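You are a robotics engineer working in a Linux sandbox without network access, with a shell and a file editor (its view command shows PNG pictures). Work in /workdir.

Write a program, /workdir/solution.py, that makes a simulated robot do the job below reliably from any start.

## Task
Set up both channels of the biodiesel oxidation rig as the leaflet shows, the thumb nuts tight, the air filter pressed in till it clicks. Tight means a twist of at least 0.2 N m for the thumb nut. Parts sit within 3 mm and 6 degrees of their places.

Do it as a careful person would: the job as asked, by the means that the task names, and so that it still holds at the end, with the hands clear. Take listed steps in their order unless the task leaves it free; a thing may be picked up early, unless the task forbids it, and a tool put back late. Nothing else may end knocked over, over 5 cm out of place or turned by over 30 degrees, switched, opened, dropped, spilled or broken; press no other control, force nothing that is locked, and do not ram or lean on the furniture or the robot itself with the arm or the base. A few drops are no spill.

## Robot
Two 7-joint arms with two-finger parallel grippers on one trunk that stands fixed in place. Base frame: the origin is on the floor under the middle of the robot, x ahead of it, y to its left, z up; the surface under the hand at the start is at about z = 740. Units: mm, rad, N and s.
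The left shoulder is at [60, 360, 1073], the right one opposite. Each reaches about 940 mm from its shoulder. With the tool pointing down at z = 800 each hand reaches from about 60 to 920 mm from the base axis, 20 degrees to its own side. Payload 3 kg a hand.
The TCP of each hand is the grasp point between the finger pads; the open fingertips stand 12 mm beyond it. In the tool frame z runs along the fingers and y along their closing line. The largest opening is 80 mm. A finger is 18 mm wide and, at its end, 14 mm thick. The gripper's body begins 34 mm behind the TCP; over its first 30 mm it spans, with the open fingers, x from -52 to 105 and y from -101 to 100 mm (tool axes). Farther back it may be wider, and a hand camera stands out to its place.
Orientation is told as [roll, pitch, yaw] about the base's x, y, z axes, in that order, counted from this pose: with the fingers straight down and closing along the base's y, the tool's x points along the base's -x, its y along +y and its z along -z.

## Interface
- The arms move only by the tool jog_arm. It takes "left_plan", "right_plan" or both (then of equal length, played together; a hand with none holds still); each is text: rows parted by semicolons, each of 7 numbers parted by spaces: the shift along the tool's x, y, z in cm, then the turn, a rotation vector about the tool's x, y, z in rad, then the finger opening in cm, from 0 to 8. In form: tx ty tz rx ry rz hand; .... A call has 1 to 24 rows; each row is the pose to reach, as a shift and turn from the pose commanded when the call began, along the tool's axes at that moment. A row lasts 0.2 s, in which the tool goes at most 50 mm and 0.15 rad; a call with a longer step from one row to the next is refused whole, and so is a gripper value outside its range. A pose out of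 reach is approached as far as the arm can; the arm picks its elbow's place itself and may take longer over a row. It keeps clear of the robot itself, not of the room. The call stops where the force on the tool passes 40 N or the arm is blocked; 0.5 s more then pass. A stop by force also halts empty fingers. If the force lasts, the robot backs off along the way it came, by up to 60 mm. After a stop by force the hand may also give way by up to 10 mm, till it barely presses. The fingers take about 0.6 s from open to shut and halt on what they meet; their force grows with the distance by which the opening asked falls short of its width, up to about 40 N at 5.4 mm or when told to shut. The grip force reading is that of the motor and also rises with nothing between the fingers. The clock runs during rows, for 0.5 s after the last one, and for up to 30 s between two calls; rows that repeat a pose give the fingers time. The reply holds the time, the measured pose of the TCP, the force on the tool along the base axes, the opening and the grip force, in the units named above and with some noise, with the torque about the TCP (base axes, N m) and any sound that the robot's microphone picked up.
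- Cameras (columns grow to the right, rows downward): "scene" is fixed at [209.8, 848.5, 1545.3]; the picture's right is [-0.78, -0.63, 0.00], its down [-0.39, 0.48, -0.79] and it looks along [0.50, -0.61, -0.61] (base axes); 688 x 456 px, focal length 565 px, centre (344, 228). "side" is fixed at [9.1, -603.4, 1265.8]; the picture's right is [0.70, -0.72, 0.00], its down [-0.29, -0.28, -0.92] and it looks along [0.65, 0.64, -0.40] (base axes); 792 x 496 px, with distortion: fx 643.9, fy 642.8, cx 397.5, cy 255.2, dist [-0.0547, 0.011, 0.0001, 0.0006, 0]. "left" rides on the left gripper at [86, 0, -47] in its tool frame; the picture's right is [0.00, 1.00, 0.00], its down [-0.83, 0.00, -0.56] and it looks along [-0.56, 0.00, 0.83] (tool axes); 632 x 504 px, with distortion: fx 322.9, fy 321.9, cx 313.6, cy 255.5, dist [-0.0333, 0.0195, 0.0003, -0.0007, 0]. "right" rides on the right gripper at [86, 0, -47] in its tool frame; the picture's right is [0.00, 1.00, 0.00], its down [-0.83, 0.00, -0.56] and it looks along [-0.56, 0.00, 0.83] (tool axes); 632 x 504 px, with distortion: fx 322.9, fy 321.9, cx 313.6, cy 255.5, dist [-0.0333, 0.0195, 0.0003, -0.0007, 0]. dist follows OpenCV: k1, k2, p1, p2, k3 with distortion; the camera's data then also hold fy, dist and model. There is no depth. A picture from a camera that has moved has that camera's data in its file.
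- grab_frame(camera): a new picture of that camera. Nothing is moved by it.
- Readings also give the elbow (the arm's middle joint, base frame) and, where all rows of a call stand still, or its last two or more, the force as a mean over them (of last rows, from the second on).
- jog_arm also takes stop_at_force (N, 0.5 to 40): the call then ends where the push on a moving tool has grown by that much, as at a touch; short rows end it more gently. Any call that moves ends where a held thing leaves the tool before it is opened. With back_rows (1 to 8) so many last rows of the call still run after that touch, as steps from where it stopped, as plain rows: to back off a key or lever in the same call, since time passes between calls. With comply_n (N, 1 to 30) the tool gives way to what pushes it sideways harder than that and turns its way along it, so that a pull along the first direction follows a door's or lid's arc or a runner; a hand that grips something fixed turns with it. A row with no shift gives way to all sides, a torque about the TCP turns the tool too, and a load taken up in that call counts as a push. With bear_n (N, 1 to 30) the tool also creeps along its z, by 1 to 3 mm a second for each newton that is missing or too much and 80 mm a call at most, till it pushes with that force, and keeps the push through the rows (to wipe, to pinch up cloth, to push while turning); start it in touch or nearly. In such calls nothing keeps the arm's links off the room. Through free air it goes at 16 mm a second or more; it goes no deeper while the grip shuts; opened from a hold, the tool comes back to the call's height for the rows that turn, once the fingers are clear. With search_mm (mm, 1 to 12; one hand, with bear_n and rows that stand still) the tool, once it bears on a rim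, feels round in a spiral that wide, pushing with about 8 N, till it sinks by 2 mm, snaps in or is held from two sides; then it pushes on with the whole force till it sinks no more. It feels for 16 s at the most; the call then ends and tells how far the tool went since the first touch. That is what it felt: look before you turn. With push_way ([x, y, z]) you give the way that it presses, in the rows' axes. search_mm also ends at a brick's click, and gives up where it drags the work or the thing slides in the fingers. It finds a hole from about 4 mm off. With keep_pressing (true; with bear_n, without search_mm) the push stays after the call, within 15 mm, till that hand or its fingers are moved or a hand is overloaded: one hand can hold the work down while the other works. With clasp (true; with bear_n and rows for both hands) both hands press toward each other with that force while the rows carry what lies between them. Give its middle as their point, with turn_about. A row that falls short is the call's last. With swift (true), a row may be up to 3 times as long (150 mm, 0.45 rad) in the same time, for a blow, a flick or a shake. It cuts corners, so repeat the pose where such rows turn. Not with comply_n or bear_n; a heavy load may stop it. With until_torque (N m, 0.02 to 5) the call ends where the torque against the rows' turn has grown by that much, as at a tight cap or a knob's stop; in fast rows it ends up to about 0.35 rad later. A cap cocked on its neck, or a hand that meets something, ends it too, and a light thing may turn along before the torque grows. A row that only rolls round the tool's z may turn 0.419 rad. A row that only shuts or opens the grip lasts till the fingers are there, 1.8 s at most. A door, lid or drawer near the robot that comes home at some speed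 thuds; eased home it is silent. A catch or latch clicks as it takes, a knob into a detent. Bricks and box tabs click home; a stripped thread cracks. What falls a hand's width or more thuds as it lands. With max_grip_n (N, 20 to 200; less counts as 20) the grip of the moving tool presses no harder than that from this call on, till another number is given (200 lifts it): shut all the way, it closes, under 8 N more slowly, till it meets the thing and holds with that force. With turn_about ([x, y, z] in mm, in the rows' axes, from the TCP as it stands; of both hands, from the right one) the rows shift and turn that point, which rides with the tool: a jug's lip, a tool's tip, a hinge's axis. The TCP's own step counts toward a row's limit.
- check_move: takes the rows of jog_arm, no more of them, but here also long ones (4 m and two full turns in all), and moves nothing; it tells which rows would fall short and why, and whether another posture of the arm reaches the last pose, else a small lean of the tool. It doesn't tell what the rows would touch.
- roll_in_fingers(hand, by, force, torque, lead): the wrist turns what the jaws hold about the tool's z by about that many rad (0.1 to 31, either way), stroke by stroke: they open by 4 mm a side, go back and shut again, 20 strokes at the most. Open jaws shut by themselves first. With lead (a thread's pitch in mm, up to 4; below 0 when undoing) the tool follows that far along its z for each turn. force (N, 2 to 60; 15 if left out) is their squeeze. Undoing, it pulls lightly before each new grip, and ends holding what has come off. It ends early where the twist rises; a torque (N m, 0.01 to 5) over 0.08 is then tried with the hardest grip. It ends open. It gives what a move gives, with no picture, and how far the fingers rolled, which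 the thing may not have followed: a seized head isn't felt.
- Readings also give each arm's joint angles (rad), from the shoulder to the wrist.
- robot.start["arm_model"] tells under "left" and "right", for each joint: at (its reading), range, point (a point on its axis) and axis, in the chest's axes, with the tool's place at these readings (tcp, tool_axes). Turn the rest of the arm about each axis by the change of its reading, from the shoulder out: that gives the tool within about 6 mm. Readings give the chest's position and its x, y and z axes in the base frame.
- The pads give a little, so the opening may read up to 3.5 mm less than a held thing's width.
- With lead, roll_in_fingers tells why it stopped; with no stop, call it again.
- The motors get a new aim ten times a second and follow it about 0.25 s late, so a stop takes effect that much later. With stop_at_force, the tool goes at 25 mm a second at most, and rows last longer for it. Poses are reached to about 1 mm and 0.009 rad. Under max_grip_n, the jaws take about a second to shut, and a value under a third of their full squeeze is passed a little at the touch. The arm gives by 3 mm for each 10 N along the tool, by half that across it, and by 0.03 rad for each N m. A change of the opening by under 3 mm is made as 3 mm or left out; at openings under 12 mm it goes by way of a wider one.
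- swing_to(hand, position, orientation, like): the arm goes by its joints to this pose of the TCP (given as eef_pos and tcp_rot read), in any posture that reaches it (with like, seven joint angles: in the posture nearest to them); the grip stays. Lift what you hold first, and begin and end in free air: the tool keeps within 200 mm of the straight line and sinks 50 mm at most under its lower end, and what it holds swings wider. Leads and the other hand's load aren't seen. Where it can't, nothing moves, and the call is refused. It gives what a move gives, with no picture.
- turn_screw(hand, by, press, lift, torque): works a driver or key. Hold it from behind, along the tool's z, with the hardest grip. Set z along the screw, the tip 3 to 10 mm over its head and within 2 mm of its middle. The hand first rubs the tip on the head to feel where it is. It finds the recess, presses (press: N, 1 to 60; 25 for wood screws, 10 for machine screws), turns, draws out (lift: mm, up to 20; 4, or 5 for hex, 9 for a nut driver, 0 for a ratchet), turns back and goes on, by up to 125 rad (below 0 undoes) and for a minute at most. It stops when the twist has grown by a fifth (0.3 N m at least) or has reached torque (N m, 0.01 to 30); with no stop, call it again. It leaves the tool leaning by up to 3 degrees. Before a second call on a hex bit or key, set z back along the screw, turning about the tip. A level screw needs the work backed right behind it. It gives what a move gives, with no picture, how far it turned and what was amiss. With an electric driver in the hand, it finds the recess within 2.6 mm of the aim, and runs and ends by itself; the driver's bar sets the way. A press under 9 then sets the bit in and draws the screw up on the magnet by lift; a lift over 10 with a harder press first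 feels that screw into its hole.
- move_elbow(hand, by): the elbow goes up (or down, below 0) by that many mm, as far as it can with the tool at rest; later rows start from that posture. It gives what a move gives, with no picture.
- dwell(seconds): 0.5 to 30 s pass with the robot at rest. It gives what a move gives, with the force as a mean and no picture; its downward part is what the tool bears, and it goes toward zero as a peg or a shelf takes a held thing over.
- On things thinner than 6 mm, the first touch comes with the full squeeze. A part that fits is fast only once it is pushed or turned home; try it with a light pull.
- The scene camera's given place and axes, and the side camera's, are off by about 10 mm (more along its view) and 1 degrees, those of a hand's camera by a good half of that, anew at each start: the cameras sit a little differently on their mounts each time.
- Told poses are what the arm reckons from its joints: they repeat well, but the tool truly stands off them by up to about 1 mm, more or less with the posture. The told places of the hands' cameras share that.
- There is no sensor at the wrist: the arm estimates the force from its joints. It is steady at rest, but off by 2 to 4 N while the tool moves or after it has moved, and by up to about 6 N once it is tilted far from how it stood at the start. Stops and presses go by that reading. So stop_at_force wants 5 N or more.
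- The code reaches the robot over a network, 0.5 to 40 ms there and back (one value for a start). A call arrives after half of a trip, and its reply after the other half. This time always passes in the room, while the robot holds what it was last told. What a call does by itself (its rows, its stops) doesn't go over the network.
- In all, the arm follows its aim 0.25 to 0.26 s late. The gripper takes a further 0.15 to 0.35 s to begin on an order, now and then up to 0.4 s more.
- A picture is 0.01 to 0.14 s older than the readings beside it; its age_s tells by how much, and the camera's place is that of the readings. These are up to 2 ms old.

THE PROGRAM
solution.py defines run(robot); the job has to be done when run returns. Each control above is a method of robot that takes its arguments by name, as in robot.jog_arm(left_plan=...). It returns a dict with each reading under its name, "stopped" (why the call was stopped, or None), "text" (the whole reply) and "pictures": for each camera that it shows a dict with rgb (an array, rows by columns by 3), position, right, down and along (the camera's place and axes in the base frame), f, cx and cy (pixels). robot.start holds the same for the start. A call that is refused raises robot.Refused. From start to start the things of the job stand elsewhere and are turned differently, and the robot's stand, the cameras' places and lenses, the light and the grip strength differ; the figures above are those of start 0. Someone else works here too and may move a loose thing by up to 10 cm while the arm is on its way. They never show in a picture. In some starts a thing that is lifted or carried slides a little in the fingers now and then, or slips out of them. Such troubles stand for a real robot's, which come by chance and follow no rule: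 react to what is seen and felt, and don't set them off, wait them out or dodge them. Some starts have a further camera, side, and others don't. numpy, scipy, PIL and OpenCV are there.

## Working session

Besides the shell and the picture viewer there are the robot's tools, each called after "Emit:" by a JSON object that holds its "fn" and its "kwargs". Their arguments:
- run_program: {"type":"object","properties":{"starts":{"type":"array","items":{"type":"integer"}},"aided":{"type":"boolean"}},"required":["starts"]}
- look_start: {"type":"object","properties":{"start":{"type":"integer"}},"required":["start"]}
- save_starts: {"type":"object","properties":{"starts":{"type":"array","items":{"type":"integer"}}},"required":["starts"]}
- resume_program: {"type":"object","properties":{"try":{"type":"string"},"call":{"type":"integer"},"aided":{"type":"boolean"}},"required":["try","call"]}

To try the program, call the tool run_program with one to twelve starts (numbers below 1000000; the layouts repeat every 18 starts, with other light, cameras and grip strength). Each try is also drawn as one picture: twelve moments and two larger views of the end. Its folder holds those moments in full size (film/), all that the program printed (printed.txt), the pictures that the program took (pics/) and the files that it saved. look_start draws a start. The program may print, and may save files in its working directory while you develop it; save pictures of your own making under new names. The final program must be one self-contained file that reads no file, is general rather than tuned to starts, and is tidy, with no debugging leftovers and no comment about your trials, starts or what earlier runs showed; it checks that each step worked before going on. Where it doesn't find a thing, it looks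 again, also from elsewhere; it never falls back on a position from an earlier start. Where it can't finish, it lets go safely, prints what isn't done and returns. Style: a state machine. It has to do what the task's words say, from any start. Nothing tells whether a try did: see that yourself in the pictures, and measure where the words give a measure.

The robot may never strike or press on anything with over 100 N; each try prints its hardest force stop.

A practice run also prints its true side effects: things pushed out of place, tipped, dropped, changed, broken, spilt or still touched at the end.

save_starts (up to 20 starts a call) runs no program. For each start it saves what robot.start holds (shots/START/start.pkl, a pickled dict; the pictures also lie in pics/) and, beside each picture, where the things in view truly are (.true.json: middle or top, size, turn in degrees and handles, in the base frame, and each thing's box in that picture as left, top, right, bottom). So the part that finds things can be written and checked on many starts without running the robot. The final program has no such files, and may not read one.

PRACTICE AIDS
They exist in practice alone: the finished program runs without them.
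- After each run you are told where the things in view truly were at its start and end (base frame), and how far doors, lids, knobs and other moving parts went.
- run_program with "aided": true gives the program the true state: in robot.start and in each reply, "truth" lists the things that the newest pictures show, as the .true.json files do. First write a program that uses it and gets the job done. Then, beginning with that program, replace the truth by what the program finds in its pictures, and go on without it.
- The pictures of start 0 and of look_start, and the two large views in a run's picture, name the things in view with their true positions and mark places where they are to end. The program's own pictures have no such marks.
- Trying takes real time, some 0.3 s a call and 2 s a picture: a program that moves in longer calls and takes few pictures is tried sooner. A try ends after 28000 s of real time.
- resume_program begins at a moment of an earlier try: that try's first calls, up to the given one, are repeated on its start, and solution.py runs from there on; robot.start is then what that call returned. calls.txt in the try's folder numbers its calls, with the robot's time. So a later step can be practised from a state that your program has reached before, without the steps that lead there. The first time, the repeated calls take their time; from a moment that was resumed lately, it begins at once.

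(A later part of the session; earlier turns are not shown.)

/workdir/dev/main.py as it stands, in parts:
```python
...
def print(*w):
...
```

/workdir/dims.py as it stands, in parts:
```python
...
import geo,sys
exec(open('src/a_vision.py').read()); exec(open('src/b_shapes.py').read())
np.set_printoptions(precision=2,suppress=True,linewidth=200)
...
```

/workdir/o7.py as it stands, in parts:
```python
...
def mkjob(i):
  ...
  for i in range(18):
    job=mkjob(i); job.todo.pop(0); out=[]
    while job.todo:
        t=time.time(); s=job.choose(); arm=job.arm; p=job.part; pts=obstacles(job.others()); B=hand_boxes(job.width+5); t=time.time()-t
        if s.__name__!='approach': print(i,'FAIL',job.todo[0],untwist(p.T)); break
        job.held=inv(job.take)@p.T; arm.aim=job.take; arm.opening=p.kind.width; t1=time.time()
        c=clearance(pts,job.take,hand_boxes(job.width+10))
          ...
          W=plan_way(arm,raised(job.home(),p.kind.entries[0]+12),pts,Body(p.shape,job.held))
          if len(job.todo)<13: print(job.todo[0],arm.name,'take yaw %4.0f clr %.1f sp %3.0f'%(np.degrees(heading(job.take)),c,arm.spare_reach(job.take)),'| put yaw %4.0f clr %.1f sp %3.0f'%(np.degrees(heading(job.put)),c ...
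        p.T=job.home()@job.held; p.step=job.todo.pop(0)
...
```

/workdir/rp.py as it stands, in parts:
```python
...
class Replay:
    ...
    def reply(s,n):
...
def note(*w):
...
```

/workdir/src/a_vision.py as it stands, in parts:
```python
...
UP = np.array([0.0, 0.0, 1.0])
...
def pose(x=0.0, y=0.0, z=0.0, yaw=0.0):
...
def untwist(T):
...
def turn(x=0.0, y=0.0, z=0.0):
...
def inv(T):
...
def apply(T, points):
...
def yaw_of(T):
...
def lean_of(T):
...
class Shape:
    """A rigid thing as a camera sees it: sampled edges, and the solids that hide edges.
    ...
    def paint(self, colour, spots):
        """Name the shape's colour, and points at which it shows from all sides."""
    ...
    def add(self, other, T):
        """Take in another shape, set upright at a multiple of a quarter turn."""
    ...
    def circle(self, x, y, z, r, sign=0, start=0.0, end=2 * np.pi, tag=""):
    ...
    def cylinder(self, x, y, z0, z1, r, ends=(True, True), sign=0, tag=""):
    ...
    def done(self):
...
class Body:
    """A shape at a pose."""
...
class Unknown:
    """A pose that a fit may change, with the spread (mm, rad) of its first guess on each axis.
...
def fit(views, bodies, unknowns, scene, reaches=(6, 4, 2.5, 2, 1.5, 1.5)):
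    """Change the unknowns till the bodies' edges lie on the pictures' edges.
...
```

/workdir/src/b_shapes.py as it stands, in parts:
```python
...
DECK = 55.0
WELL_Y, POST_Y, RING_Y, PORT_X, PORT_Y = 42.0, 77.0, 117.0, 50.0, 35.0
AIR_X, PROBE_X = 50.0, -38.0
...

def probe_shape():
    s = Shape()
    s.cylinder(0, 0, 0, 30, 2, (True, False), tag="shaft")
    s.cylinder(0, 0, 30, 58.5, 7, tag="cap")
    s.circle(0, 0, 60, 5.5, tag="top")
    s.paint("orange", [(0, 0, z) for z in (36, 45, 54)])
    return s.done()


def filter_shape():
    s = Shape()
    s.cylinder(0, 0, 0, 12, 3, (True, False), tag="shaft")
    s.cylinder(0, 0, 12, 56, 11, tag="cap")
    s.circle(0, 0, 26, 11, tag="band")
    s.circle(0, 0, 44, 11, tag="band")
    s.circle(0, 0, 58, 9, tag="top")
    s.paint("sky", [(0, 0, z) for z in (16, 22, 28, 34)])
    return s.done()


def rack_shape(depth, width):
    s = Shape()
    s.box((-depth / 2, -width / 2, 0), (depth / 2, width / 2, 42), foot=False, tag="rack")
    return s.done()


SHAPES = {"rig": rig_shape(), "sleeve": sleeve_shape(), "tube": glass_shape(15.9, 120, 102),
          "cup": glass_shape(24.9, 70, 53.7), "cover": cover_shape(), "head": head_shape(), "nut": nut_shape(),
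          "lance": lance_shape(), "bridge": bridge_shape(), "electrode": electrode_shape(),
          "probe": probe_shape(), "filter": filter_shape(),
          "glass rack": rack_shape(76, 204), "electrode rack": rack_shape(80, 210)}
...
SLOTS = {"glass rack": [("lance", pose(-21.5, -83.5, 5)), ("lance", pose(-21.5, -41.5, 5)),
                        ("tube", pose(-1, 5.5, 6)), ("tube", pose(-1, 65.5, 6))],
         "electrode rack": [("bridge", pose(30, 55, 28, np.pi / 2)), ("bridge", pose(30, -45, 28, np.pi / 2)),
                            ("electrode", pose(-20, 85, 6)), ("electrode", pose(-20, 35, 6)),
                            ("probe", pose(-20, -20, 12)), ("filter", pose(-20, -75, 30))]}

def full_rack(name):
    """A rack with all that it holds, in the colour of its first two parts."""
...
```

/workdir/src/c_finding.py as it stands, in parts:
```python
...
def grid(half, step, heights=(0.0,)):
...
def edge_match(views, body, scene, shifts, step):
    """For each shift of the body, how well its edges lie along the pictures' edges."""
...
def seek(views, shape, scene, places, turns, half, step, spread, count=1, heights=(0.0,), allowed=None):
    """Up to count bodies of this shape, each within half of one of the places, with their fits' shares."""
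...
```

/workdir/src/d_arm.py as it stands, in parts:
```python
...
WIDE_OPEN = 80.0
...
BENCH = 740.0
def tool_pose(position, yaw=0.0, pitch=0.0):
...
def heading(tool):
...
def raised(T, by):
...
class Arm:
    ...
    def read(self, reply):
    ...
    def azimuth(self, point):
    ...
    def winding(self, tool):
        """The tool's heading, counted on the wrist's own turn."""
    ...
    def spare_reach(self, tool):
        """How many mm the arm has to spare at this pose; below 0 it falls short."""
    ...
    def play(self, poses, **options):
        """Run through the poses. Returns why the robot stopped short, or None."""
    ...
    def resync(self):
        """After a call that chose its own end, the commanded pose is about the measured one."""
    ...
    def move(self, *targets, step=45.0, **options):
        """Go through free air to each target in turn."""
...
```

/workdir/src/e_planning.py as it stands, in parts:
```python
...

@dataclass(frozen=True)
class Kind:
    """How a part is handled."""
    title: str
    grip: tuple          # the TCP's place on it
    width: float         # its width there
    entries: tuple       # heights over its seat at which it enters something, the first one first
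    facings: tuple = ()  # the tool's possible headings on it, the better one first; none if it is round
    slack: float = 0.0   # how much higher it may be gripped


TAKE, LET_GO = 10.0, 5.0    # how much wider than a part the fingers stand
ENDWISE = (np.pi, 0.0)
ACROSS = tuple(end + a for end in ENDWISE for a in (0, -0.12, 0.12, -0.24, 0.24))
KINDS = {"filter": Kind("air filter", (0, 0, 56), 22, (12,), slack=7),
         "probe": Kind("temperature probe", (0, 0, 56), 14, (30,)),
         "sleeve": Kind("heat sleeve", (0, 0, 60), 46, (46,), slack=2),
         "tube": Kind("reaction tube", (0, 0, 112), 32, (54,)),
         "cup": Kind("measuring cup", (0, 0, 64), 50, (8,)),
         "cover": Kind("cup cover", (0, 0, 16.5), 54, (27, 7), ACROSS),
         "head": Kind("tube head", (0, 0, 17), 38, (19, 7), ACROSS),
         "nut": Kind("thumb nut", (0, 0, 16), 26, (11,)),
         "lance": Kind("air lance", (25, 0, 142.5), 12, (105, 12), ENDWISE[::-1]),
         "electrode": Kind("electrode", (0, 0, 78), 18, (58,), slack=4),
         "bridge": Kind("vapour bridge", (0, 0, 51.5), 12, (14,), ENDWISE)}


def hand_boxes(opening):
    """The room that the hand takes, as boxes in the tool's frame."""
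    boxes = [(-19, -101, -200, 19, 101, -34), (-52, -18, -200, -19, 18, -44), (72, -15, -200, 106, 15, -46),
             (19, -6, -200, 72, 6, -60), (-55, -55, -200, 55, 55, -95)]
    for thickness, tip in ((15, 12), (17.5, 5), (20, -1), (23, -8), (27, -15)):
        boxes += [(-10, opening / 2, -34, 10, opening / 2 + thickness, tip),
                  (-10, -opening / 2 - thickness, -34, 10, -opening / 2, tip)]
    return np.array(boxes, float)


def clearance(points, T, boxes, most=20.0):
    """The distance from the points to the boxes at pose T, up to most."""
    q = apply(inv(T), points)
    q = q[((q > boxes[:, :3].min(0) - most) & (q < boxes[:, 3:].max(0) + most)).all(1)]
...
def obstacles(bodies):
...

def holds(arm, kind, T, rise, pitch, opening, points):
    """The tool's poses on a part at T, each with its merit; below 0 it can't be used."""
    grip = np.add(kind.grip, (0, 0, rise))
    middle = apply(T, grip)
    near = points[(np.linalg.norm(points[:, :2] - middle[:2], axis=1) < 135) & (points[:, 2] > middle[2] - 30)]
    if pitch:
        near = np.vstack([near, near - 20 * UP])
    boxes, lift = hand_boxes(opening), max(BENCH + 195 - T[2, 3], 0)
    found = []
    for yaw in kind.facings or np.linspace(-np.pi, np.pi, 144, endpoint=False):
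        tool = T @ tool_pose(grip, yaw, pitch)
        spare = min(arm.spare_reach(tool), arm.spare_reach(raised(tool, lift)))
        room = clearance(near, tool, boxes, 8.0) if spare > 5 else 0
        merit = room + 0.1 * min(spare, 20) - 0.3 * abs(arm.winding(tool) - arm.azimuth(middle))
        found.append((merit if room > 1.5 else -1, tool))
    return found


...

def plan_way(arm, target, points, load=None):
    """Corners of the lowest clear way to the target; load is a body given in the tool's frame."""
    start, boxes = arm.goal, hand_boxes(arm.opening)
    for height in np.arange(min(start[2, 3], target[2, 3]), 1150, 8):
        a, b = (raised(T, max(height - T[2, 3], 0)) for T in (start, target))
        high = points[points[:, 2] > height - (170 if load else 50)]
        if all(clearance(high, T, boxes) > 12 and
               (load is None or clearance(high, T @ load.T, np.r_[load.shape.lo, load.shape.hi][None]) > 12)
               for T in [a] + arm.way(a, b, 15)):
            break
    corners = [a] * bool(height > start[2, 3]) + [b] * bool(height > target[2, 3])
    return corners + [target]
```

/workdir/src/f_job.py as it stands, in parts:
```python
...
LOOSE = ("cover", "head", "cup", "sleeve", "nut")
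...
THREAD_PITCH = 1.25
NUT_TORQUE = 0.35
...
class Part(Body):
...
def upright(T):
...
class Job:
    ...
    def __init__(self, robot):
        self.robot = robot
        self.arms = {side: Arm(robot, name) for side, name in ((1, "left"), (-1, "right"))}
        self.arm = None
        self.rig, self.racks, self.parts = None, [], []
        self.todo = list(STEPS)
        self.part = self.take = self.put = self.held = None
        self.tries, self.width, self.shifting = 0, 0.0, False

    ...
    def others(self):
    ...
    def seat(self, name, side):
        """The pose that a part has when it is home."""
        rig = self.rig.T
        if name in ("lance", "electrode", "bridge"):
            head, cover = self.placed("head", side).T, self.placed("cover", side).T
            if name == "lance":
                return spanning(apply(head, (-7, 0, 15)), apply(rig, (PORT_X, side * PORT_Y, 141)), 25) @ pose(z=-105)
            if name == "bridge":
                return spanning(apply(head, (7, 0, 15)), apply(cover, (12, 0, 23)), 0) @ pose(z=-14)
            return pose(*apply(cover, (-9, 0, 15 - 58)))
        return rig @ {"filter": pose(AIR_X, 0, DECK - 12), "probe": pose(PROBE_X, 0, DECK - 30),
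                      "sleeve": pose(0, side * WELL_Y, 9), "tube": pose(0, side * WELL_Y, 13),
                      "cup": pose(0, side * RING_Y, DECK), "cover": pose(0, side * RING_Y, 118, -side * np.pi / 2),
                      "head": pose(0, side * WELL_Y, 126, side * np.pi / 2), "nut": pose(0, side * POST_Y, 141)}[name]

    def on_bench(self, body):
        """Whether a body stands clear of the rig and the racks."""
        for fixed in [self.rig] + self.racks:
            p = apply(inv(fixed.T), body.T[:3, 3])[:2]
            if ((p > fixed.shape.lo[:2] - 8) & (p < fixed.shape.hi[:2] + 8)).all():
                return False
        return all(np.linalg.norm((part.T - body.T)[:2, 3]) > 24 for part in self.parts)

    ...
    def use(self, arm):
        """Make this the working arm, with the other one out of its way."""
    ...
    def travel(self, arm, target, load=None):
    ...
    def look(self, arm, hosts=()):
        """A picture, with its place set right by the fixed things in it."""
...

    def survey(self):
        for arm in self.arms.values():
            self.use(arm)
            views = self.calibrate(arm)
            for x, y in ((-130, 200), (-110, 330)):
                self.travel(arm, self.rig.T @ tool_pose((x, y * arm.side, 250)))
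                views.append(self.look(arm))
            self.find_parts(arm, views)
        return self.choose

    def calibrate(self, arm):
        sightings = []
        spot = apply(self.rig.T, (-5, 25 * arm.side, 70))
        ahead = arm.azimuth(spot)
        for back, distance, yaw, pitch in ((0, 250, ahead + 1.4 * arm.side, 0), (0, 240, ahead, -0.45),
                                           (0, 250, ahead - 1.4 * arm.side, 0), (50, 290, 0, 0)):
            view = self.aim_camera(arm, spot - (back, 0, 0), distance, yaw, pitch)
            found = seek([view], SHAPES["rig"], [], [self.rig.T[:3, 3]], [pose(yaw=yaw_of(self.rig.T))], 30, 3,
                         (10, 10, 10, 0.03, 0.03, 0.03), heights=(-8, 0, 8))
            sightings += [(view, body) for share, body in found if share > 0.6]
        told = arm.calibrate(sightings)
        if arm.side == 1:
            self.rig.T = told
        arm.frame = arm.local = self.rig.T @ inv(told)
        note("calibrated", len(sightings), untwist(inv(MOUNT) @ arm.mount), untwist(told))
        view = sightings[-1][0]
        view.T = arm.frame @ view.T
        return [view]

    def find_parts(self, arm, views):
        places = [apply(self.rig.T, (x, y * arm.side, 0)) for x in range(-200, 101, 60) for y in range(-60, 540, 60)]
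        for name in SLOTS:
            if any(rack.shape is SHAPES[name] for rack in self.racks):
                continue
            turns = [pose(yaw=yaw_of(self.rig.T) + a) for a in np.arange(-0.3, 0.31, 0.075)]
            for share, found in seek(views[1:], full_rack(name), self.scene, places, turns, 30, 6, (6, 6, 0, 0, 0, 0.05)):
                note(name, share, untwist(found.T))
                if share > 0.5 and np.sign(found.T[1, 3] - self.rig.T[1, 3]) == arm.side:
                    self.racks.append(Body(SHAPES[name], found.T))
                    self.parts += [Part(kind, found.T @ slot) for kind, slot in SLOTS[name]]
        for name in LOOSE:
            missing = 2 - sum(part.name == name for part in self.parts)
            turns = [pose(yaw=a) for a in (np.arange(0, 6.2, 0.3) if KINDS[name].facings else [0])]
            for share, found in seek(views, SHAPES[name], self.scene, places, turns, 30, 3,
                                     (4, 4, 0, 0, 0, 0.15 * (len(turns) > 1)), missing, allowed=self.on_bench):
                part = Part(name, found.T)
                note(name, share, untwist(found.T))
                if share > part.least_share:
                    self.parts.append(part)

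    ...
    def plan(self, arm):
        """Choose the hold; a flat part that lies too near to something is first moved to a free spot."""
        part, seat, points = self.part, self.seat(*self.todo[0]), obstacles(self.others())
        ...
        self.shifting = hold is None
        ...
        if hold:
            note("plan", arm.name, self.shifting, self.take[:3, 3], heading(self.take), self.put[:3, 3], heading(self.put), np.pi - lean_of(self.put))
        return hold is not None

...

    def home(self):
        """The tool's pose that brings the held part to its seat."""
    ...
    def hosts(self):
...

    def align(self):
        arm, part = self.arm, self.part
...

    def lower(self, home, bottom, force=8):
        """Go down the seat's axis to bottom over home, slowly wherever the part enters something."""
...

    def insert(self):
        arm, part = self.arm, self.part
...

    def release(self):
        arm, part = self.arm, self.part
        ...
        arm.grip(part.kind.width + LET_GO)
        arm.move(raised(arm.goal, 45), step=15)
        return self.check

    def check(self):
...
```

View /workdir/v/a.png

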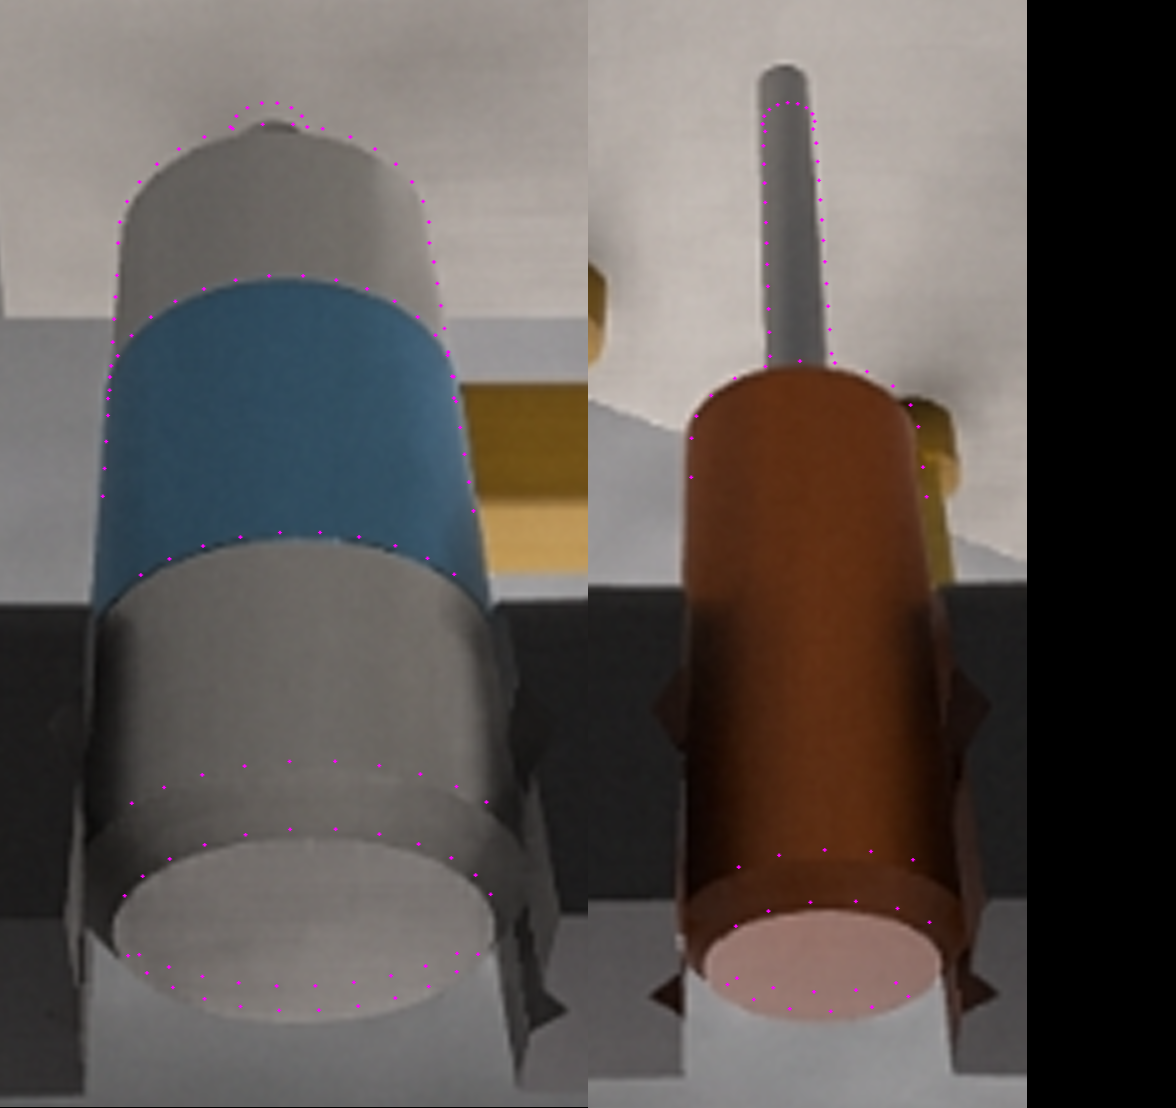

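```bash
cd /workdir
cat > ed.py <<'E'
def sub(f,a,b,n=1):
    f='src/'+{'a':'a_vision','b':'b_shapes','c':'c_finding','d':'d_arm','e':'e_planning','f':'f_job'}[f]+'.py' if len(f)==1 else f
    s=open(f).read(); assert s.count(a)>=1,(f,a); assert n==0 or s.count(a)==1,('many',f,a); open(f,'w').write(s.replace(a,b))
def between(f,a,b,new):
    """replace from marker a up to (not including) marker b"""
    f='src/'+{'a':'a_vision','b':'b_shapes','c':'c_finding','d':'d_arm','e':'e_planning','f':'f_job'}[f]+'.py' if len(f)==1 else f
    s=open(f).read(); i=s.index(a); j=s.index(b,i+1) if b else len(s); open(f,'w').write(s[:i]+new+s[j:])
E
python3 - <<'E'
from ed import *
between('b','def probe_shape','def rack_shape','''def probe_shape():
    s = Shape()
    s.cylinder(0, 0, 0.5, 36, 1.9, (True, False), tag="shaft")
    s.cylinder(0, 0, 36, 64.5, 7, tag="cap")
    s.circle(0, 0, 66, 5.5, tag="top")
    s.paint("orange", [(0, 0, z) for z in (42, 51, 60)])
    return s.done()


def filter_shape():
    s = Shape()
    s.cylinder(0, 0, 1.5, 12, 2.8, (True, False), tag="shaft")
    s.cylinder(0, 0, 12.5, 56, 11, tag="cap")
    s.circle(0, 0, 26, 11, tag="band")
    s.circle(0, 0, 44, 11, tag="band")
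    s.circle(0, 0, 58, 9, tag="top")
    s.paint("sky", [(0, 0, z) for z in (16, 22, 28, 34)])
    return s.done()


''')
sub('b','("probe", pose(-20, -20, 12))','("probe", pose(-20, -20, 6))')
between('e','@dataclass','def hand_boxes','''@dataclass(frozen=True)
class Kind:
    """How a part is handled."""
    title: str
    grip: tuple          # the TCP's place on it
    width: float         # its width there
    entries: tuple       # heights over its seat at which it enters something, the first one first
    facings: tuple = ()  # the tool's possible headings on it, the better one first; none if it is round
    flat: bool = False   # whether it is too low for a leaning hand
    slack: float = 0.0   # how much higher it may be gripped
    short: float = 0.0   # how far over its seat the hand leaves it, to be pressed or screwed home


@dataclass
class Hold:
    """An arm's poses for taking a part and for putting it down, and the part's width in that grip."""
    merit: float
    arm: Arm
    take: np.ndarray
    put: np.ndarray
    width: float


TAKE, LET_GO = 9.0, 5.0    # how much wider than a part the fingers stand
ENDWISE = (np.pi, 0.0)
ACROSS = tuple(end + a for end in ENDWISE for a in (0, -0.12, 0.12, -0.24, 0.24))
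KINDS = {"filter": Kind("air filter", (0, 0, 60), 22, (12,), slack=3, short=6.5),
         "probe": Kind("temperature probe", (0, 0, 62), 14, (36,)),
         "sleeve": Kind("heat sleeve", (0, 0, 60), 46, (45,), slack=2),
         "tube": Kind("reaction tube", (0, 0, 112), 32, (55,)),
         "cup": Kind("measuring cup", (0, 0, 64), 50, (8,)),
         "cover": Kind("cup cover", (0, 0, 16.5), 54, (27, 7), ACROSS, flat=True),
         "head": Kind("tube head", (0, 0, 17), 38, (19, 7), ACROSS, flat=True),
         "nut": Kind("thumb nut", (0, 0, 16), 26, (11,), flat=True),
         "lance": Kind("air lance", (25, 0, 142.5), 12, (105, 12), ENDWISE[::-1]),
         "electrode": Kind("electrode", (0, 0, 78), 18, (58,), slack=4),
         "bridge": Kind("vapour bridge", (0, 0, 51.5), 12, (14,), ENDWISE)}


''')
between('e','def holds','def plan_way','''def rate(arm, tool, lift, boxes, points):
    """The merit of a tool pose, up to 10, from the room and the reach that it leaves; below 0 it can't be used."""
    spare = min(arm.spare_reach(tool), arm.spare_reach(raised(tool, lift)))
    room = clearance(points, tool, boxes, 7.0) if spare > 5 else 0
    if room < 1.8:
        return -1.0
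    return room + 0.15 * min(spare, 20) - 0.3 * abs(arm.winding(tool) - arm.azimuth(tool[:3, 3]))


def grips(arm, kind, T, rise, pitch, opening, points):
    """The tool's poses on a part at T, each with its merit."""
    grip = np.add(kind.grip, (0, 0, rise))
    middle = apply(T, grip)
    near = points[(np.linalg.norm(points[:, :2] - middle[:2], axis=1) < 135) & (points[:, 2] > middle[2] - 30)]
    if pitch:
        near = np.vstack([near, near - 20 * UP])
    boxes, lift = hand_boxes(opening), max(BENCH + 195 - T[2, 3], 0)
    tools = [T @ tool_pose(grip, yaw, pitch) for yaw in kind.facings or np.linspace(-np.pi, np.pi, 144, endpoint=False)]
    return [(rate(arm, tool, lift, boxes, near), tool) for tool in tools]


def plan_hold(arm, kind, start, seat, points, to_beat=-9.0):
    """The best hold for bringing a part from start to seat, or None."""
    best = None
    for pitch in (0,) if kind.flat else (0, -0.12, 0.12, -0.2, 0.2, -0.28, 0.28, -0.36, 0.36):
        for rise in np.unique((0, kind.slack)):
            cost = 12 * abs(pitch) + 0.2 * rise
            if 10 - cost < to_beat + 0.5:
                continue
            puts = grips(arm, kind, seat, rise, pitch, kind.width + LET_GO, points)
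            if max(merit for merit, _ in puts) <= max(to_beat + cost, 0):
                continue
            takes = grips(arm, kind, start, rise, pitch, kind.width + TAKE, points)
            if not kind.facings:
                takes, puts = ([max(options, key=lambda option: option[0])] for options in (takes, puts))
            for rank, ((a, take), (b, put)) in enumerate(zip(takes, puts)):
                merit = min(a, b) - cost - 0.2 * rank
                if min(a, b) > 0 and merit > to_beat:
                    best, to_beat = Hold(merit, arm, take, put, kind.width), merit
    return best


def plan_shift(arm, part, spot, points):
    """The best hold for moving a part to a spot on the bench, a plate by any grip that is firm; or None."""
    if not part.kind.facings:
        return plan_hold(arm, part.kind, part.T, spot, points)
    best, outline = None, part.shape.samples[part.shape.samples[:, 2] == 15, :3]
    for yaw in np.arange(-np.pi, np.pi, 0.05):
        hold = tool_pose((0, 0, part.kind.grip[2]), yaw)
        q = apply(inv(hold), outline)
        a, b = q[q[:, 1].argmin()], q[q[:, 1].argmax()]
        width, skew = b[1] - a[1], abs(b[0] - a[0])
        hold = hold @ pose(*(a + b)[:2] / 2)
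        if width < WIDE_OPEN - 3 and skew < 19:
            take, put, boxes = part.T @ hold, spot @ hold, hand_boxes(min(width + TAKE, WIDE_OPEN))
            merit = min(rate(arm, T, 100, boxes, points) for T in (take, put))
            if merit > 0 and (best is None or merit - 0.3 * skew > best.merit):
                best = Hold(merit - 0.3 * skew, arm, take, put, width)
    return best


''')
sub('e','''    for height in np.arange(min(start[2, 3], target[2, 3]), 1150, 8):''','''    below = max(12, apply(load.T, load.shape.skin)[:, 2].max()) if load else 12
    for height in np.arange(max(min(start[2, 3], target[2, 3]), BENCH + TALLEST_LOOSE + below + 8), 1150, 8):''')
sub('e','ENDWISE = (np.pi, 0.0)','TALLEST_LOOSE = 70.0\nENDWISE = (np.pi, 0.0)')

# ---- job
sub('f','self.part = self.take = self.put = self.held = None\n        self.tries, self.width, self.shifting = 0, 0.0, False','self.part = self.hold = self.held = None\n        self.tries, self.shifting = 0, False')
sub('f','pose(PROBE_X, 0, DECK - 30)','pose(PROBE_X, 0, DECK - 36)')
sub('f','pose(0, side * WELL_Y, 9)','pose(0, side * WELL_Y, 10)')
sub('f','''        for fixed in [self.rig] + self.racks:
''','''        if apply(inv(self.rig.T), body.T[:3, 3])[0] > 85:
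            return False
        for fixed in [self.rig] + self.racks:
''')
between('f','    def survey','    def calibrate','''    def survey(self):
        views = {}
        for side, arm in self.arms.items():
            self.use(arm)
            views[side] = self.calibrate(arm)
            for x, y in ((-140, 200), (-120, 330)):
                self.travel(arm, self.rig.T @ tool_pose((x, y * side, 250)))
                views[side].append(self.look(arm))
            self.find_rack(side, views[side][1:])
        self.find_loose(views)
        return self.choose

''')
between('f','    def find_parts','    def home','''    def places(self, side):
        return [apply(self.rig.T, (x, y * side, 0)) for x in range(-200, 101, 60) for y in range(-60, 540, 60)]

    def find_rack(self, side, views):
        turns = [pose(yaw=yaw_of(self.rig.T) + a) for a in np.arange(-0.3, 0.31, 0.075)]
        for name in SLOTS:
            if any(rack.shape is SHAPES[name] for rack in self.racks):
                continue
            for share, found in seek(views, full_rack(name), self.scene, self.places(side), turns, 30, 6, (6, 6, 0, 0, 0, 0.05)):
                note(name, share, untwist(found.T))
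                if share > 0.5 and np.sign(found.T[1, 3] - self.rig.T[1, 3]) == side:
                    self.racks.append(Body(SHAPES[name], found.T))
                    self.parts += [Part(kind, found.T @ slot) for kind, slot in SLOTS[name]]

    def find_loose(self, views):
        """Find the missing loose parts in the views of each side."""
        for name in LOOSE:
            missing = 2 - sum(part.name == name for part in self.parts)
            turns = [pose(yaw=a) for a in (np.arange(0, 6.2, 0.3) if KINDS[name].facings else [0])]
            spread = (4, 4, 0, 0, 0, 0.15 * (len(turns) > 1))
            found = [pair for side in views if missing for pair in seek(
                views[side], SHAPES[name], self.scene, self.places(side), turns, 30, 3, spread, missing, allowed=self.on_bench)]
            for share, body in sorted(found, key=lambda pair: -pair[0]):
                part = Part(name, body.T)
                note(name, share, untwist(body.T), missing and share > part.least_share and self.on_bench(part))
                if missing and share > part.least_share and self.on_bench(part):
                    self.parts.append(part)
                    missing -= 1

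    # ---- states: one part

    def choose(self):
        if not self.todo:
            return self.finish
        name, side = self.todo[0]
        seat = raised(self.seat(name, side), KINDS[name].short)
        arms = self.arms[side or -1], self.arms[-side or 1]
        free = sorted((part for part in self.parts if part.name == name and part.step is None), key=lambda part: -side * part.T[1, 3])
        for self.part in free:
            points, self.hold = obstacles(self.others()), None
            for arm in arms:
                self.hold = plan_hold(arm, self.part.kind, self.part.T, seat, points, self.hold.merit + 1 if self.hold else -9) or self.hold
            self.shifting = self.hold is None
            if self.shifting and name in LOOSE:
                self.hold = self.plan_aside(arms, seat, points)
            if self.hold:
                h = self.hold
                note("plan", h.arm.name, self.shifting, h.merit, h.take[:3, 3], heading(h.take), h.put[:3, 3], heading(h.put), np.pi - lean_of(h.put))
                self.use(self.hold.arm)
                return self.approach
        return self.finish

    def plan_aside(self, arms, seat, points):
        """A hold for moving a hemmed-in part to a free spot from which it can be brought to its seat."""
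        part = self.part
        for arm in arms:
            for x, y in [(x, y) for y in range(230, 420, 30) for x in (-120, -160, -80)]:
                spot = self.rig.T @ pose(x, y * arm.side, 0, yaw_of(inv(self.rig.T) @ seat))
                if clearance(points, spot, np.r_[part.shape.lo, part.shape.hi][None]) > 15 and plan_hold(arm, part.kind, spot, seat, points):
                    hold = plan_shift(arm, part, spot, points)
                    if hold:
                        return hold
        return None

    def approach(self):
        arm, part, hold = self.arm, self.part, self.hold
        arm.opening = min(hold.width + 16, WIDE_OPEN)
        self.travel(arm, raised(hold.take, max(50, BENCH + TALLEST_LOOSE + 20 - hold.take[2, 3])))
        view = self.look(arm)
        before = part.T
        racked = part.name not in LOOSE
        spread = (2, 2, 0.3 * racked, 0.03 * racked, 0.03 * racked, 0.1 * bool(part.kind.facings))
        found = seek([view], part.shape, self.others(), [before[:3, 3]], [pose(*-before[:3, 3]) @ before], 6, 1.5, spread)
        note("located", *[(s, untwist(inv(before) @ b.T) * [1, 1, 1, 1e3, 1e3, 1e3]) for s, b in found])
        if not found or found[0][0] < part.least_share:
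            turns = [pose(yaw=a) for a in (np.arange(0, 6.2, 0.2) if part.kind.facings else [0])]
            places = before[:3, 3] + grid(100, 40)
            found = seek([view], part.shape, self.others(), places, turns, 20, 2.5, spread)
            note("relocated", *[(s, untwist(inv(before) @ b.T)) for s, b in found])
            if not found or found[0][0] < part.least_share:
                return self.finish
            part.T = found[0][1].T
            return self.choose
        part.T = found[0][1].T
        hold.take = part.T @ inv(before) @ hold.take
        return self.grasp

    def grasp(self):
        arm, part, hold = self.arm, self.part, self.hold
        arm.opening = min(hold.width + TAKE, WIDE_OPEN)
        top = apply(part.T, part.shape.skin)[:, 2].max()
        arm.move(raised(hold.take, top + 18 - hold.take[2, 3]))
        stopped = arm.move(hold.take, step=6, stop_at_force=8)
        note("down", stopped, untwist(inv(hold.take) @ arm.tool))
        if stopped:
            return self.finish
        arm.grip(0)
        note("gap", arm.gap, arm.force)
        if self.shifting:
            return self.shift
        if not -4 < arm.gap - hold.width < 2:
            return self.finish
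        view = self.look(arm)
        tool = view.T @ inv(arm.mount)
        lean = 0.02 * (part.name not in LOOSE)
        standing = Unknown([part], (1, 1, 0.1, lean, lean, 0.05), inv(part.T) @ pose(*apply(part.T, part.kind.grip)))
        shares, seen = fit([view], [part], [standing], self.scene, (8, 5, 3, 2, 1.5))
        self.held = inv(tool) @ part.T
        note("gripped", shares, seen, standing.value * [1, 1, 1, 1e3, 1e3, 1e3], apply(self.held, part.kind.grip))
        return self.carry

    def shift(self):
        arm, part, hold = self.arm, self.part, self.hold
        load = Body(part.shape, inv(hold.take) @ part.T)
        self.travel(arm, raised(hold.put, 15), load)
        arm.move(hold.put, step=2, stop_at_force=8)
        part.T = upright(hold.put @ load.T)
        arm.grip(hold.width + TAKE)
        arm.move(raised(arm.goal, 40))
        return self.choose

''')
sub('f','heading(self.put)','heading(self.hold.put)',0)
between('f','    def align','    def lower','''    def see_held(self, hosts=()):
        """Find in a new picture how the part sits in the fingers; it may have slid there."""
        arm, part = self.arm, self.part
        view = self.look(arm, hosts)
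        tool = view.T @ inv(arm.mount)
        part.T = tool @ self.held
        shifts = np.array([x * tool[:3, 0] - z * UP for x in np.arange(-3, 3.1, 0.75) for z in np.arange(-3, 15, 0.75)])
        guesses = [Body(part.shape, tool @ turn(y=a) @ self.held) for a in np.arange(-0.15, 0.16, 0.025)]
        scores = np.array([edge_match([view], body, self.others(), shifts, 1) for body in guesses])
        scores -= 0.01 * np.abs(shifts @ tool[:3, 0]) + 0.01 * np.abs(np.arange(-6, 7))[:, None]
        k, n = np.unravel_index(scores.argmax(), scores.shape)
        slid = Body(part.shape, pose(*shifts[n]) @ guesses[k].T)
        results = []
        for body, spread in ((part, (0.4, 0.3, 0.4, 0.005, 0.01, 0.01)), (slid, (0.7, 0.3, 1, 0.005, 0.02, 0.01))):
            results.append(fit([view], [body], [Unknown([body], spread, inv(body.T) @ tool)], self.others() + [body], (4, 2.5, 2, 1.5))[0][0])
        milli = [1, 1, 1, 1e3, 1e3, 1e3]
        note("in hand", *results, untwist(inv(tool) @ part.T @ inv(self.held)) * milli, untwist(inv(tool) @ slid.T @ inv(self.held)) * milli)
        if results[1] > results[0] + 0.1:
            part.T = slid.T
        self.held = inv(tool) @ part.T

    def align(self):
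        self.see_held(self.hosts())
        return self.insert

''')
between('f','    def insert','    def release','''    def gap_to_seat(self):
        return (self.arm.tool @ self.held - self.home() @ self.held)[:3, 3]

    def insert(self):
        arm, kind = self.arm, self.part.kind
        home = self.home()
        arm.move(raised(home, kind.entries[0] + 4))
        note("hover", self.gap_to_seat())
        for attempt in range(4):
            stopped = self.lower(home, kind.short or -5)
            note("lowered", bool(stopped), self.gap_to_seat(), arm.force)
            enough = {"nut": 12}.get(self.part.name, kind.short + 2)
            if self.gap_to_seat()[2] < enough:
                return self.secure
            self.see_held()
            left = self.gap_to_seat()[2]
            if left < enough:
                return self.secure
            arm.play([arm.goal] * 2, bear_n=10, search_mm=4, push_way=list(-arm.tool[2, :3]))
            note("searched", self.gap_to_seat(), arm.force, arm.reply["text"].splitlines()[-1])
            if self.gap_to_seat()[2] > left - 1.5:
                break
            home = pose(*self.gap_to_seat()[:2]) @ self.home()
        return self.finish

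    def secure(self):
        arm, part = self.arm, self.part
        if part.name == "nut":
            for _ in range(4):
                arm.read(self.robot.roll_in_fingers(hand=arm.name, by=31, force=15, torque=NUT_TORQUE, lead=THREAD_PITCH))
                arm.resync()
                note("rolled", arm.reply["text"].splitlines()[-2:], self.gap_to_seat())
                if self.gap_to_seat()[2] < 1.5 or "twist" in arm.reply["text"]:
                    break
        return self.release

    def press(self):
        """Push the filter home with the shut fingertips."""
        part, points = self.part, obstacles(self.others())
        top = apply(self.seat(*self.todo[0]), (0, 0, part.shape.hi[2] + 12))
        options = [(arm, tool_pose(top, yaw)) for arm in self.arms.values() for yaw in np.arange(-3.1, 3.1, 0.05)]
        arm, tool = max(options, key=lambda option: rate(*option, 60, hand_boxes(0), points))
        self.use(arm)
        arm.opening = 0.0
        self.travel(arm, raised(tool, 40))
        self.look(arm)
        arm.move(raised(tool, 14))
        arm.move(raised(tool, -3), step=1.5, stop_at_force=6)
        note("touched", (arm.tool - tool)[:3, 3], arm.force, arm.reply["text"].splitlines()[-1])
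        arm.play([arm.goal] * 10, bear_n=28)
        note("pressed", (arm.tool - tool)[:3, 3], arm.force, arm.reply["text"].splitlines()[-1])
        arm.move(raised(tool, 40))
        return self.check

''')
sub('f','''        arm.move(raised(arm.goal, 45), step=15)
        return self.check
''','''        arm.move(raised(arm.goal, 45), step=15)
        return self.press if part.name == "filter" else self.check
''')
sub('o7.py',"job.held=inv(job.take)@p.T;","job.take,job.put=job.hold.take,job.hold.put; job.held=inv(job.take)@p.T;")
sub('o7.py',"job.width","job.hold.width",0)
sub('o7.py',"job.todo.pop(0); out=[]","out=[]")
sub('o7.py',"if len(job.todo)<13: print","print")
sub('o7.py',"job.hold.width+10","job.hold.width+TAKE")
E
time python3 o7.py
```

```text
Traceback (most recent call last):
  File "/workdir/o7.py", line 20, in <module>
    t=time.time(); s=job.choose(); arm=job.arm; p=job.part; pts=obstacles(job.others()); B=hand_boxes(job.hold.width+5); t=time.time()-t
                                                                                                      ^^^^^^^^^^^^^^
AttributeError: 'NoneType' object has no attribute 'width'

real	0m2.172s
user	0m1.856s
sys	0m0.211s
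```

```bash
cd /workdir && cat > o8.py <<'E'
from o7 import *
job=mkjob(0); arm=job.arms[-1]; job.part=[p for p in job.parts if p.name=='filter'][0]; pts=obstacles(job.others()); seat=job.seat('filter',0); B=hand_boxes(27)
for z in (63,66,68,69.5,71):
  for pitch in (-.1,-.12,-.14,-.16,-.2,-.24,.12,.14,.16,.2,.24):
    R=[]
    for yaw in np.radians(np.arange(-180,180,2.5)):
        T=seat@tool_pose((0,0,z),yaw,pitch); sp=arm.spare_reach(T)
        if sp>0: R.append((round(clearance(pts,T,B),1),round(np.degrees(yaw)),round(sp),round(arm.spare_reach(raised(T,145)))))
    R.sort(reverse=True)
    if R and R[0][0]>1: print(z,pitch,[tuple(map(float,r)) for r in R[:4]])
E
python3 o8.py
```

```text
63 -0.12 [(2.6, 72.0, 0.0, -9.0), (1.9, 70.0, 1.0, -8.0), (0.0, 68.0, 1.0, -7.0), (0.0, 65.0, 2.0, -7.0)]
63 -0.14 [(2.9, 80.0, 0.0, -8.0), (2.6, 78.0, 1.0, -7.0), (2.2, 75.0, 2.0, -7.0), (1.8, 72.0, 3.0, -6.0)]
63 -0.16 [(2.5, 85.0, 0.0, -8.0), (2.3, 82.0, 1.0, -7.0), (2.1, 80.0, 3.0, -6.0), (1.8, 78.0, 4.0, -5.0)]
63 -0.2 [(1.2, 90.0, 1.0, -7.0), (1.1, 88.0, 3.0, -5.0), (1.0, 85.0, 4.0, -3.0), (0.8, 82.0, 6.0, -2.0)]
66 -0.12 [(2.9, 72.0, 0.0, -9.0), (1.9, 70.0, 1.0, -8.0), (0.0, 68.0, 1.0, -8.0), (0.0, 65.0, 2.0, -7.0)]
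66 -0.14 [(3.3, 80.0, 0.0, -9.0), (3.0, 78.0, 1.0, -8.0), (2.6, 75.0, 2.0, -7.0), (2.2, 72.0, 3.0, -6.0)]
66 -0.16 [(3.0, 85.0, 0.0, -9.0), (2.8, 82.0, 2.0, -7.0), (2.6, 80.0, 3.0, -6.0), (2.3, 78.0, 4.0, -5.0)]
66 -0.2 [(1.8, 90.0, 2.0, -7.0), (1.7, 92.0, 0.0, -9.0), (1.7, 88.0, 3.0, -6.0), (1.6, 85.0, 5.0, -4.0)]
68 -0.12 [(3.3, 72.0, 0.0, -9.0), (1.9, 70.0, 1.0, -9.0), (0.1, 45.0, 6.0, -4.0), (0.0, 68.0, 2.0, -8.0)]
68 -0.14 [(3.6, 80.0, 0.0, -9.0), (3.3, 78.0, 1.0, -8.0), (2.9, 75.0, 2.0, -7.0), (2.5, 72.0, 3.0, -6.0)]
68 -0.16 [(3.3, 85.0, 0.0, -9.0), (3.1, 82.0, 2.0, -8.0), (2.9, 80.0, 3.0, -7.0), (2.6, 78.0, 4.0, -5.0)]
68 -0.2 [(2.2, 90.0, 2.0, -7.0), (2.1, 92.0, 0.0, -9.0), (2.1, 88.0, 3.0, -6.0), (1.9, 85.0, 5.0, -4.0)]
68 0.12 [(1.1, -128.0, 5.0, -5.0), (1.1, -130.0, 5.0, -4.0), (1.1, -132.0, 5.0, -4.0), (0.8, -135.0, 6.0, -4.0)]
69.5 -0.12 [(4.0, 72.0, 0.0, -10.0), (1.9, 70.0, 1.0, -9.0), (0.1, 45.0, 6.0, -4.0), (0.0, 68.0, 2.0, -8.0)]
69.5 -0.14 [(4.1, 80.0, 0.0, -10.0), (3.8, 78.0, 1.0, -9.0), (3.6, 75.0, 2.0, -8.0), (3.2, 72.0, 3.0, -7.0)]
69.5 -0.16 [(3.7, 85.0, 1.0, -9.0), (3.6, 82.0, 2.0, -8.0), (3.3, 80.0, 3.0, -7.0), (3.1, 78.0, 4.0, -6.0)]
69.5 -0.2 [(2.5, 90.0, 2.0, -8.0), (2.4, 92.0, 0.0, -9.0), (2.4, 88.0, 3.0, -6.0), (2.3, 85.0, 5.0, -5.0)]
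69.5 -0.24 [(1.1, 90.0, 5.0, -4.0), (1.0, 92.0, 3.0, -6.0), (1.0, 88.0, 7.0, -2.0), (0.9, 95.0, 1.0, -8.0)]
69.5 0.12 [(2.6, -128.0, 5.0, -5.0), (2.6, -130.0, 5.0, -4.0), (2.6, -132.0, 5.0, -4.0), (0.6, -135.0, 6.0, -4.0)]
69.5 0.14 [(2.2, -130.0, 9.0, -1.0), (2.1, -128.0, 8.0, -1.0), (2.1, -132.0, 9.0, 0.0), (1.3, -135.0, 9.0, 0.0)]
69.5 0.16 [(1.7, -130.0, 12.0, 3.0), (1.7, -132.0, 13.0, 4.0), (1.7, -135.0, 13.0, 4.0), (1.6, -128.0, 12.0, 3.0)]
71 -0.12 [(5.1, 72.0, 0.0, -10.0), (1.9, 70.0, 1.0, -9.0), (0.1, 45.0, 6.0, -4.0), (0.0, 68.0, 2.0, -9.0)]
71 -0.14 [(5.0, 80.0, 0.0, -10.0), (4.8, 78.0, 1.0, -9.0), (4.6, 75.0, 2.0, -8.0), (4.4, 72.0, 3.0, -7.0)]
71 -0.16 [(4.6, 85.0, 1.0, -9.0), (4.5, 82.0, 2.0, -8.0), (4.3, 80.0, 3.0, -7.0), (4.1, 78.0, 4.0, -6.0)]
71 -0.2 [(3.2, 92.0, 0.0, -10.0), (3.2, 90.0, 2.0, -8.0), (3.2, 88.0, 3.0, -6.0), (3.0, 85.0, 5.0, -5.0)]
71 -0.24 [(1.7, 90.0, 5.0, -4.0), (1.6, 92.0, 3.0, -6.0), (1.6, 88.0, 7.0, -2.0), (1.5, 95.0, 2.0, -8.0)]
71 0.12 [(4.1, -128.0, 5.0, -5.0), (4.1, -130.0, 5.0, -5.0), (4.1, -132.0, 6.0, -4.0), (0.4, -135.0, 6.0, -4.0)]
71 0.14 [(3.6, -128.0, 8.0, -1.0), (3.6, -130.0, 9.0, -1.0), (3.6, -132.0, 9.0, 0.0), (1.1, -135.0, 9.0, 0.0)]
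71 0.16 [(3.2, -132.0, 13.0, 4.0), (3.1, -128.0, 12.0, 3.0), (3.1, -130.0, 12.0, 3.0), (1.8, -135.0, 13.0, 4.0)]
71 0.2 [(2.2, -132.0, 20.0, 11.0), (2.1, -128.0, 18.0, 10.0), (2.1, -130.0, 19.0, 11.0), (1.6, -135.0, 20.0, 12.0)]
71 0.24 [(1.5, -85.0, 2.0, -8.0), (1.1, -128.0, 25.0, 18.0), (1.1, -130.0, 26.0, 18.0), (1.1, -132.0, 26.0, 19.0)]
```

```bash
cd /workdir && python3 - <<'E'
from ed import *
sub('e','Kind("air filter", (0, 0, 60), 22, (12,), slack=3, short=6.5)','Kind("air filter", (0, 0, 62), 22, (12,), short=8)')
sub('e','(0, -0.12, 0.12, -0.2, 0.2, -0.28, 0.28, -0.36, 0.36)','(0, -0.08, 0.08, -0.16, 0.16, -0.24, 0.24, -0.32, 0.32, -0.4, 0.4)')
sub('e','BENCH + 195 - T[2, 3]','BENCH + 170 - T[2, 3]')
sub('e','arm.spare_reach(raised(tool, lift)))','arm.spare_reach(raised(tool, lift)) + 3)')
E
time python3 o7.py
```

```text
('filter', 0) right take yaw    2 clr 19.5 sp  74 | put yaw -132 clr 2.2 sp  13 pitch 0.16 rise 0.0 way [(958, 66), (958, 9), (869, 13)] t 1.0 0.3
('probe', 0) right take yaw    7 clr 7.2 sp 101 | put yaw    2 clr 9.1 sp  56 pitch 0.00 rise 0.0 way [(968, 95), (968, 50), (869, 58)] t 0.2 0.2
('sleeve', -1) right take yaw   15 clr 20.0 sp 152 | put yaw   62 clr 3.0 sp  45 pitch 0.00 rise 0.0 way [(965, 147), (965, 40), (867, 47)] t 4.4 0.2
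('sleeve', 1) left take yaw  -95 clr 9.8 sp 182 | put yaw  -63 clr 3.0 sp  87 pitch 0.00 rise 0.0 way [(965, 177), (965, 82), (867, 90)] t 3.8 0.1
('tube', -1) left take yaw  -58 clr 7.9 sp  92 | put yaw  -42 clr 7.3 sp  54 pitch 0.00 rise 0.0 way [(1018, 74), (1018, 37), (932, 51)] t 0.8 0.1
('tube', 1) left take yaw   27 clr 7.8 sp  90 | put yaw  -42 clr 7.3 sp  90 pitch 0.00 rise 0.0 way [(1018, 72), (1018, 72), (932, 87)] t 0.2 0.1
('cup', 1) left take yaw    5 clr 20.0 sp 252 | put yaw  -52 clr 9.0 sp 114 pitch 0.00 rise 0.0 way [(970, 245), (970, 106), (879, 114)] t 0.1 0.4
('cup', -1) right take yaw    5 clr 20.0 sp 264 | put yaw   50 clr 7.9 sp  80 pitch 0.00 rise 0.0 way [(970, 257), (970, 72), (879, 80)] t 0.1 0.3
('cover', -1) right take yaw  -71 clr 20.0 sp 241 | put yaw  -90 clr 4.6 sp  80 pitch 0.00 rise 0.0 way [(922, 250), (922, 78), (914, 79)] t 0.0 0.3
('cover', 1) left take yaw   85 clr 20.0 sp 272 | put yaw   90 clr 4.6 sp 114 pitch 0.00 rise 0.0 way [(922, 281), (922, 112), (914, 113)] t 0.0 0.3
('head', 1) left take yaw  -42 clr 20.0 sp 244 | put yaw  -76 clr 4.0 sp  90 pitch 0.00 rise 0.0 way [(923, 254), (923, 87), (914, 88)] t 0.0 0.2
('head', -1) right take yaw   76 clr 20.0 sp 221 | put yaw   76 clr 4.0 sp  47 pitch 0.00 rise 0.0 way [(923, 230), (923, 45), (914, 45)] t 0.0 0.2
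('nut', -1) right take yaw   38 clr 15.4 sp 140 | put yaw   90 clr 5.1 sp  63 pitch 0.00 rise 0.0 way [(914, 149), (920, 61)] t 0.2 0.5
('nut', 1) left take yaw   -7 clr 5.0 sp 165 | put yaw  -90 clr 5.1 sp 102 pitch 0.00 rise 0.0 way [(922, 173), (922, 100), (920, 100)] t 0.4 0.2
('lance', -1) left take yaw   -0 clr 4.6 sp  80 | put yaw   -0 clr 15.8 sp  33 pitch 0.00 rise 0.0 way [(1056, 52), (1056, 9), (1036, 15)] t 0.0 0.1
('lance', 1) left take yaw   -0 clr 20.0 sp  85 | put yaw   -0 clr 15.8 sp  62 pitch 0.00 rise 0.0 way [(1056, 57), (1056, 37), (1036, 43)] t 0.0 0.1
('electrode', 1) right take yaw   42 clr 8.3 sp 142 | put yaw   60 clr 7.2 sp  22 pitch -0.40 rise 4.0 way [(1024, 137), (1024, 13), (967, 20)] t 3.2 0.1
('electrode', -1) right take yaw   12 clr 18.7 sp  93 | put yaw   80 clr 7.2 sp  83 pitch 0.00 rise 0.0 way [(976, 84), (976, 75), (963, 77)] t 0.1 0.1
('bridge', 1) right take yaw   90 clr 15.5 sp  48 | put yaw   90 clr 9.5 sp   9 pitch -0.24 rise 0.0 way [(987, 41), (987, 3), (944, 8)] t 0.0 0.3
('bridge', -1) right take yaw  -90 clr 20.0 sp  55 | put yaw   90 clr 11.5 sp  61 pitch 0.00 rise 0.0 way [(990, 45), (990, 52), (944, 59)] t 0.0 0.8
0 ["shift ('head', -1) w63 clr10.6", "('lance', -1) clr 4.6"]
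1 ["shift ('head', -1) w63 clr20.0"]
2 ["('sleeve', 1) clr 3.8"]
3 ["('head', 1) clr 4.5", "shift ('head', -1) w63 clr8.0"]
4 ["shift ('head', 1) w63 clr20.0", "('head', -1) clr 2.9"]
5 ["('head', -1) clr 2.7"]
6 ["shift ('head', 1) w63 clr6.0"]
7 ["('head', 1) clr 4.7", "shift ('head', -1) w63 clr20.0"]
8 ["shift ('head', 1) w63 clr20.0"]
9 ["shift ('head', 1) w63 clr20.0"]
10 ["shift ('head', 1) w63 clr20.0", "shift ('head', -1) w63 clr20.0"]
11 []
12 ["shift ('head', 1) w63 clr20.0", "shift ('head', -1) w63 clr20.0"]
13 []Traceback (most recent call last):
  File "/workdir/o7.py", line 20, in <module>
    t=time.time(); s=job.choose(); arm=job.arm; p=job.part; pts=obstacles(job.others()); B=hand_boxes(job.hold.width+5); t=time.time()-t
                                                                                                      ^^^^^^^^^^^^^^
AttributeError: 'NoneType' object has no attribute 'width'

real	3m2.719s
user	2m51.811s
sys	0m0.574s
```

```bash
cd /workdir && python3 build.py
```

```text
(no output)
```

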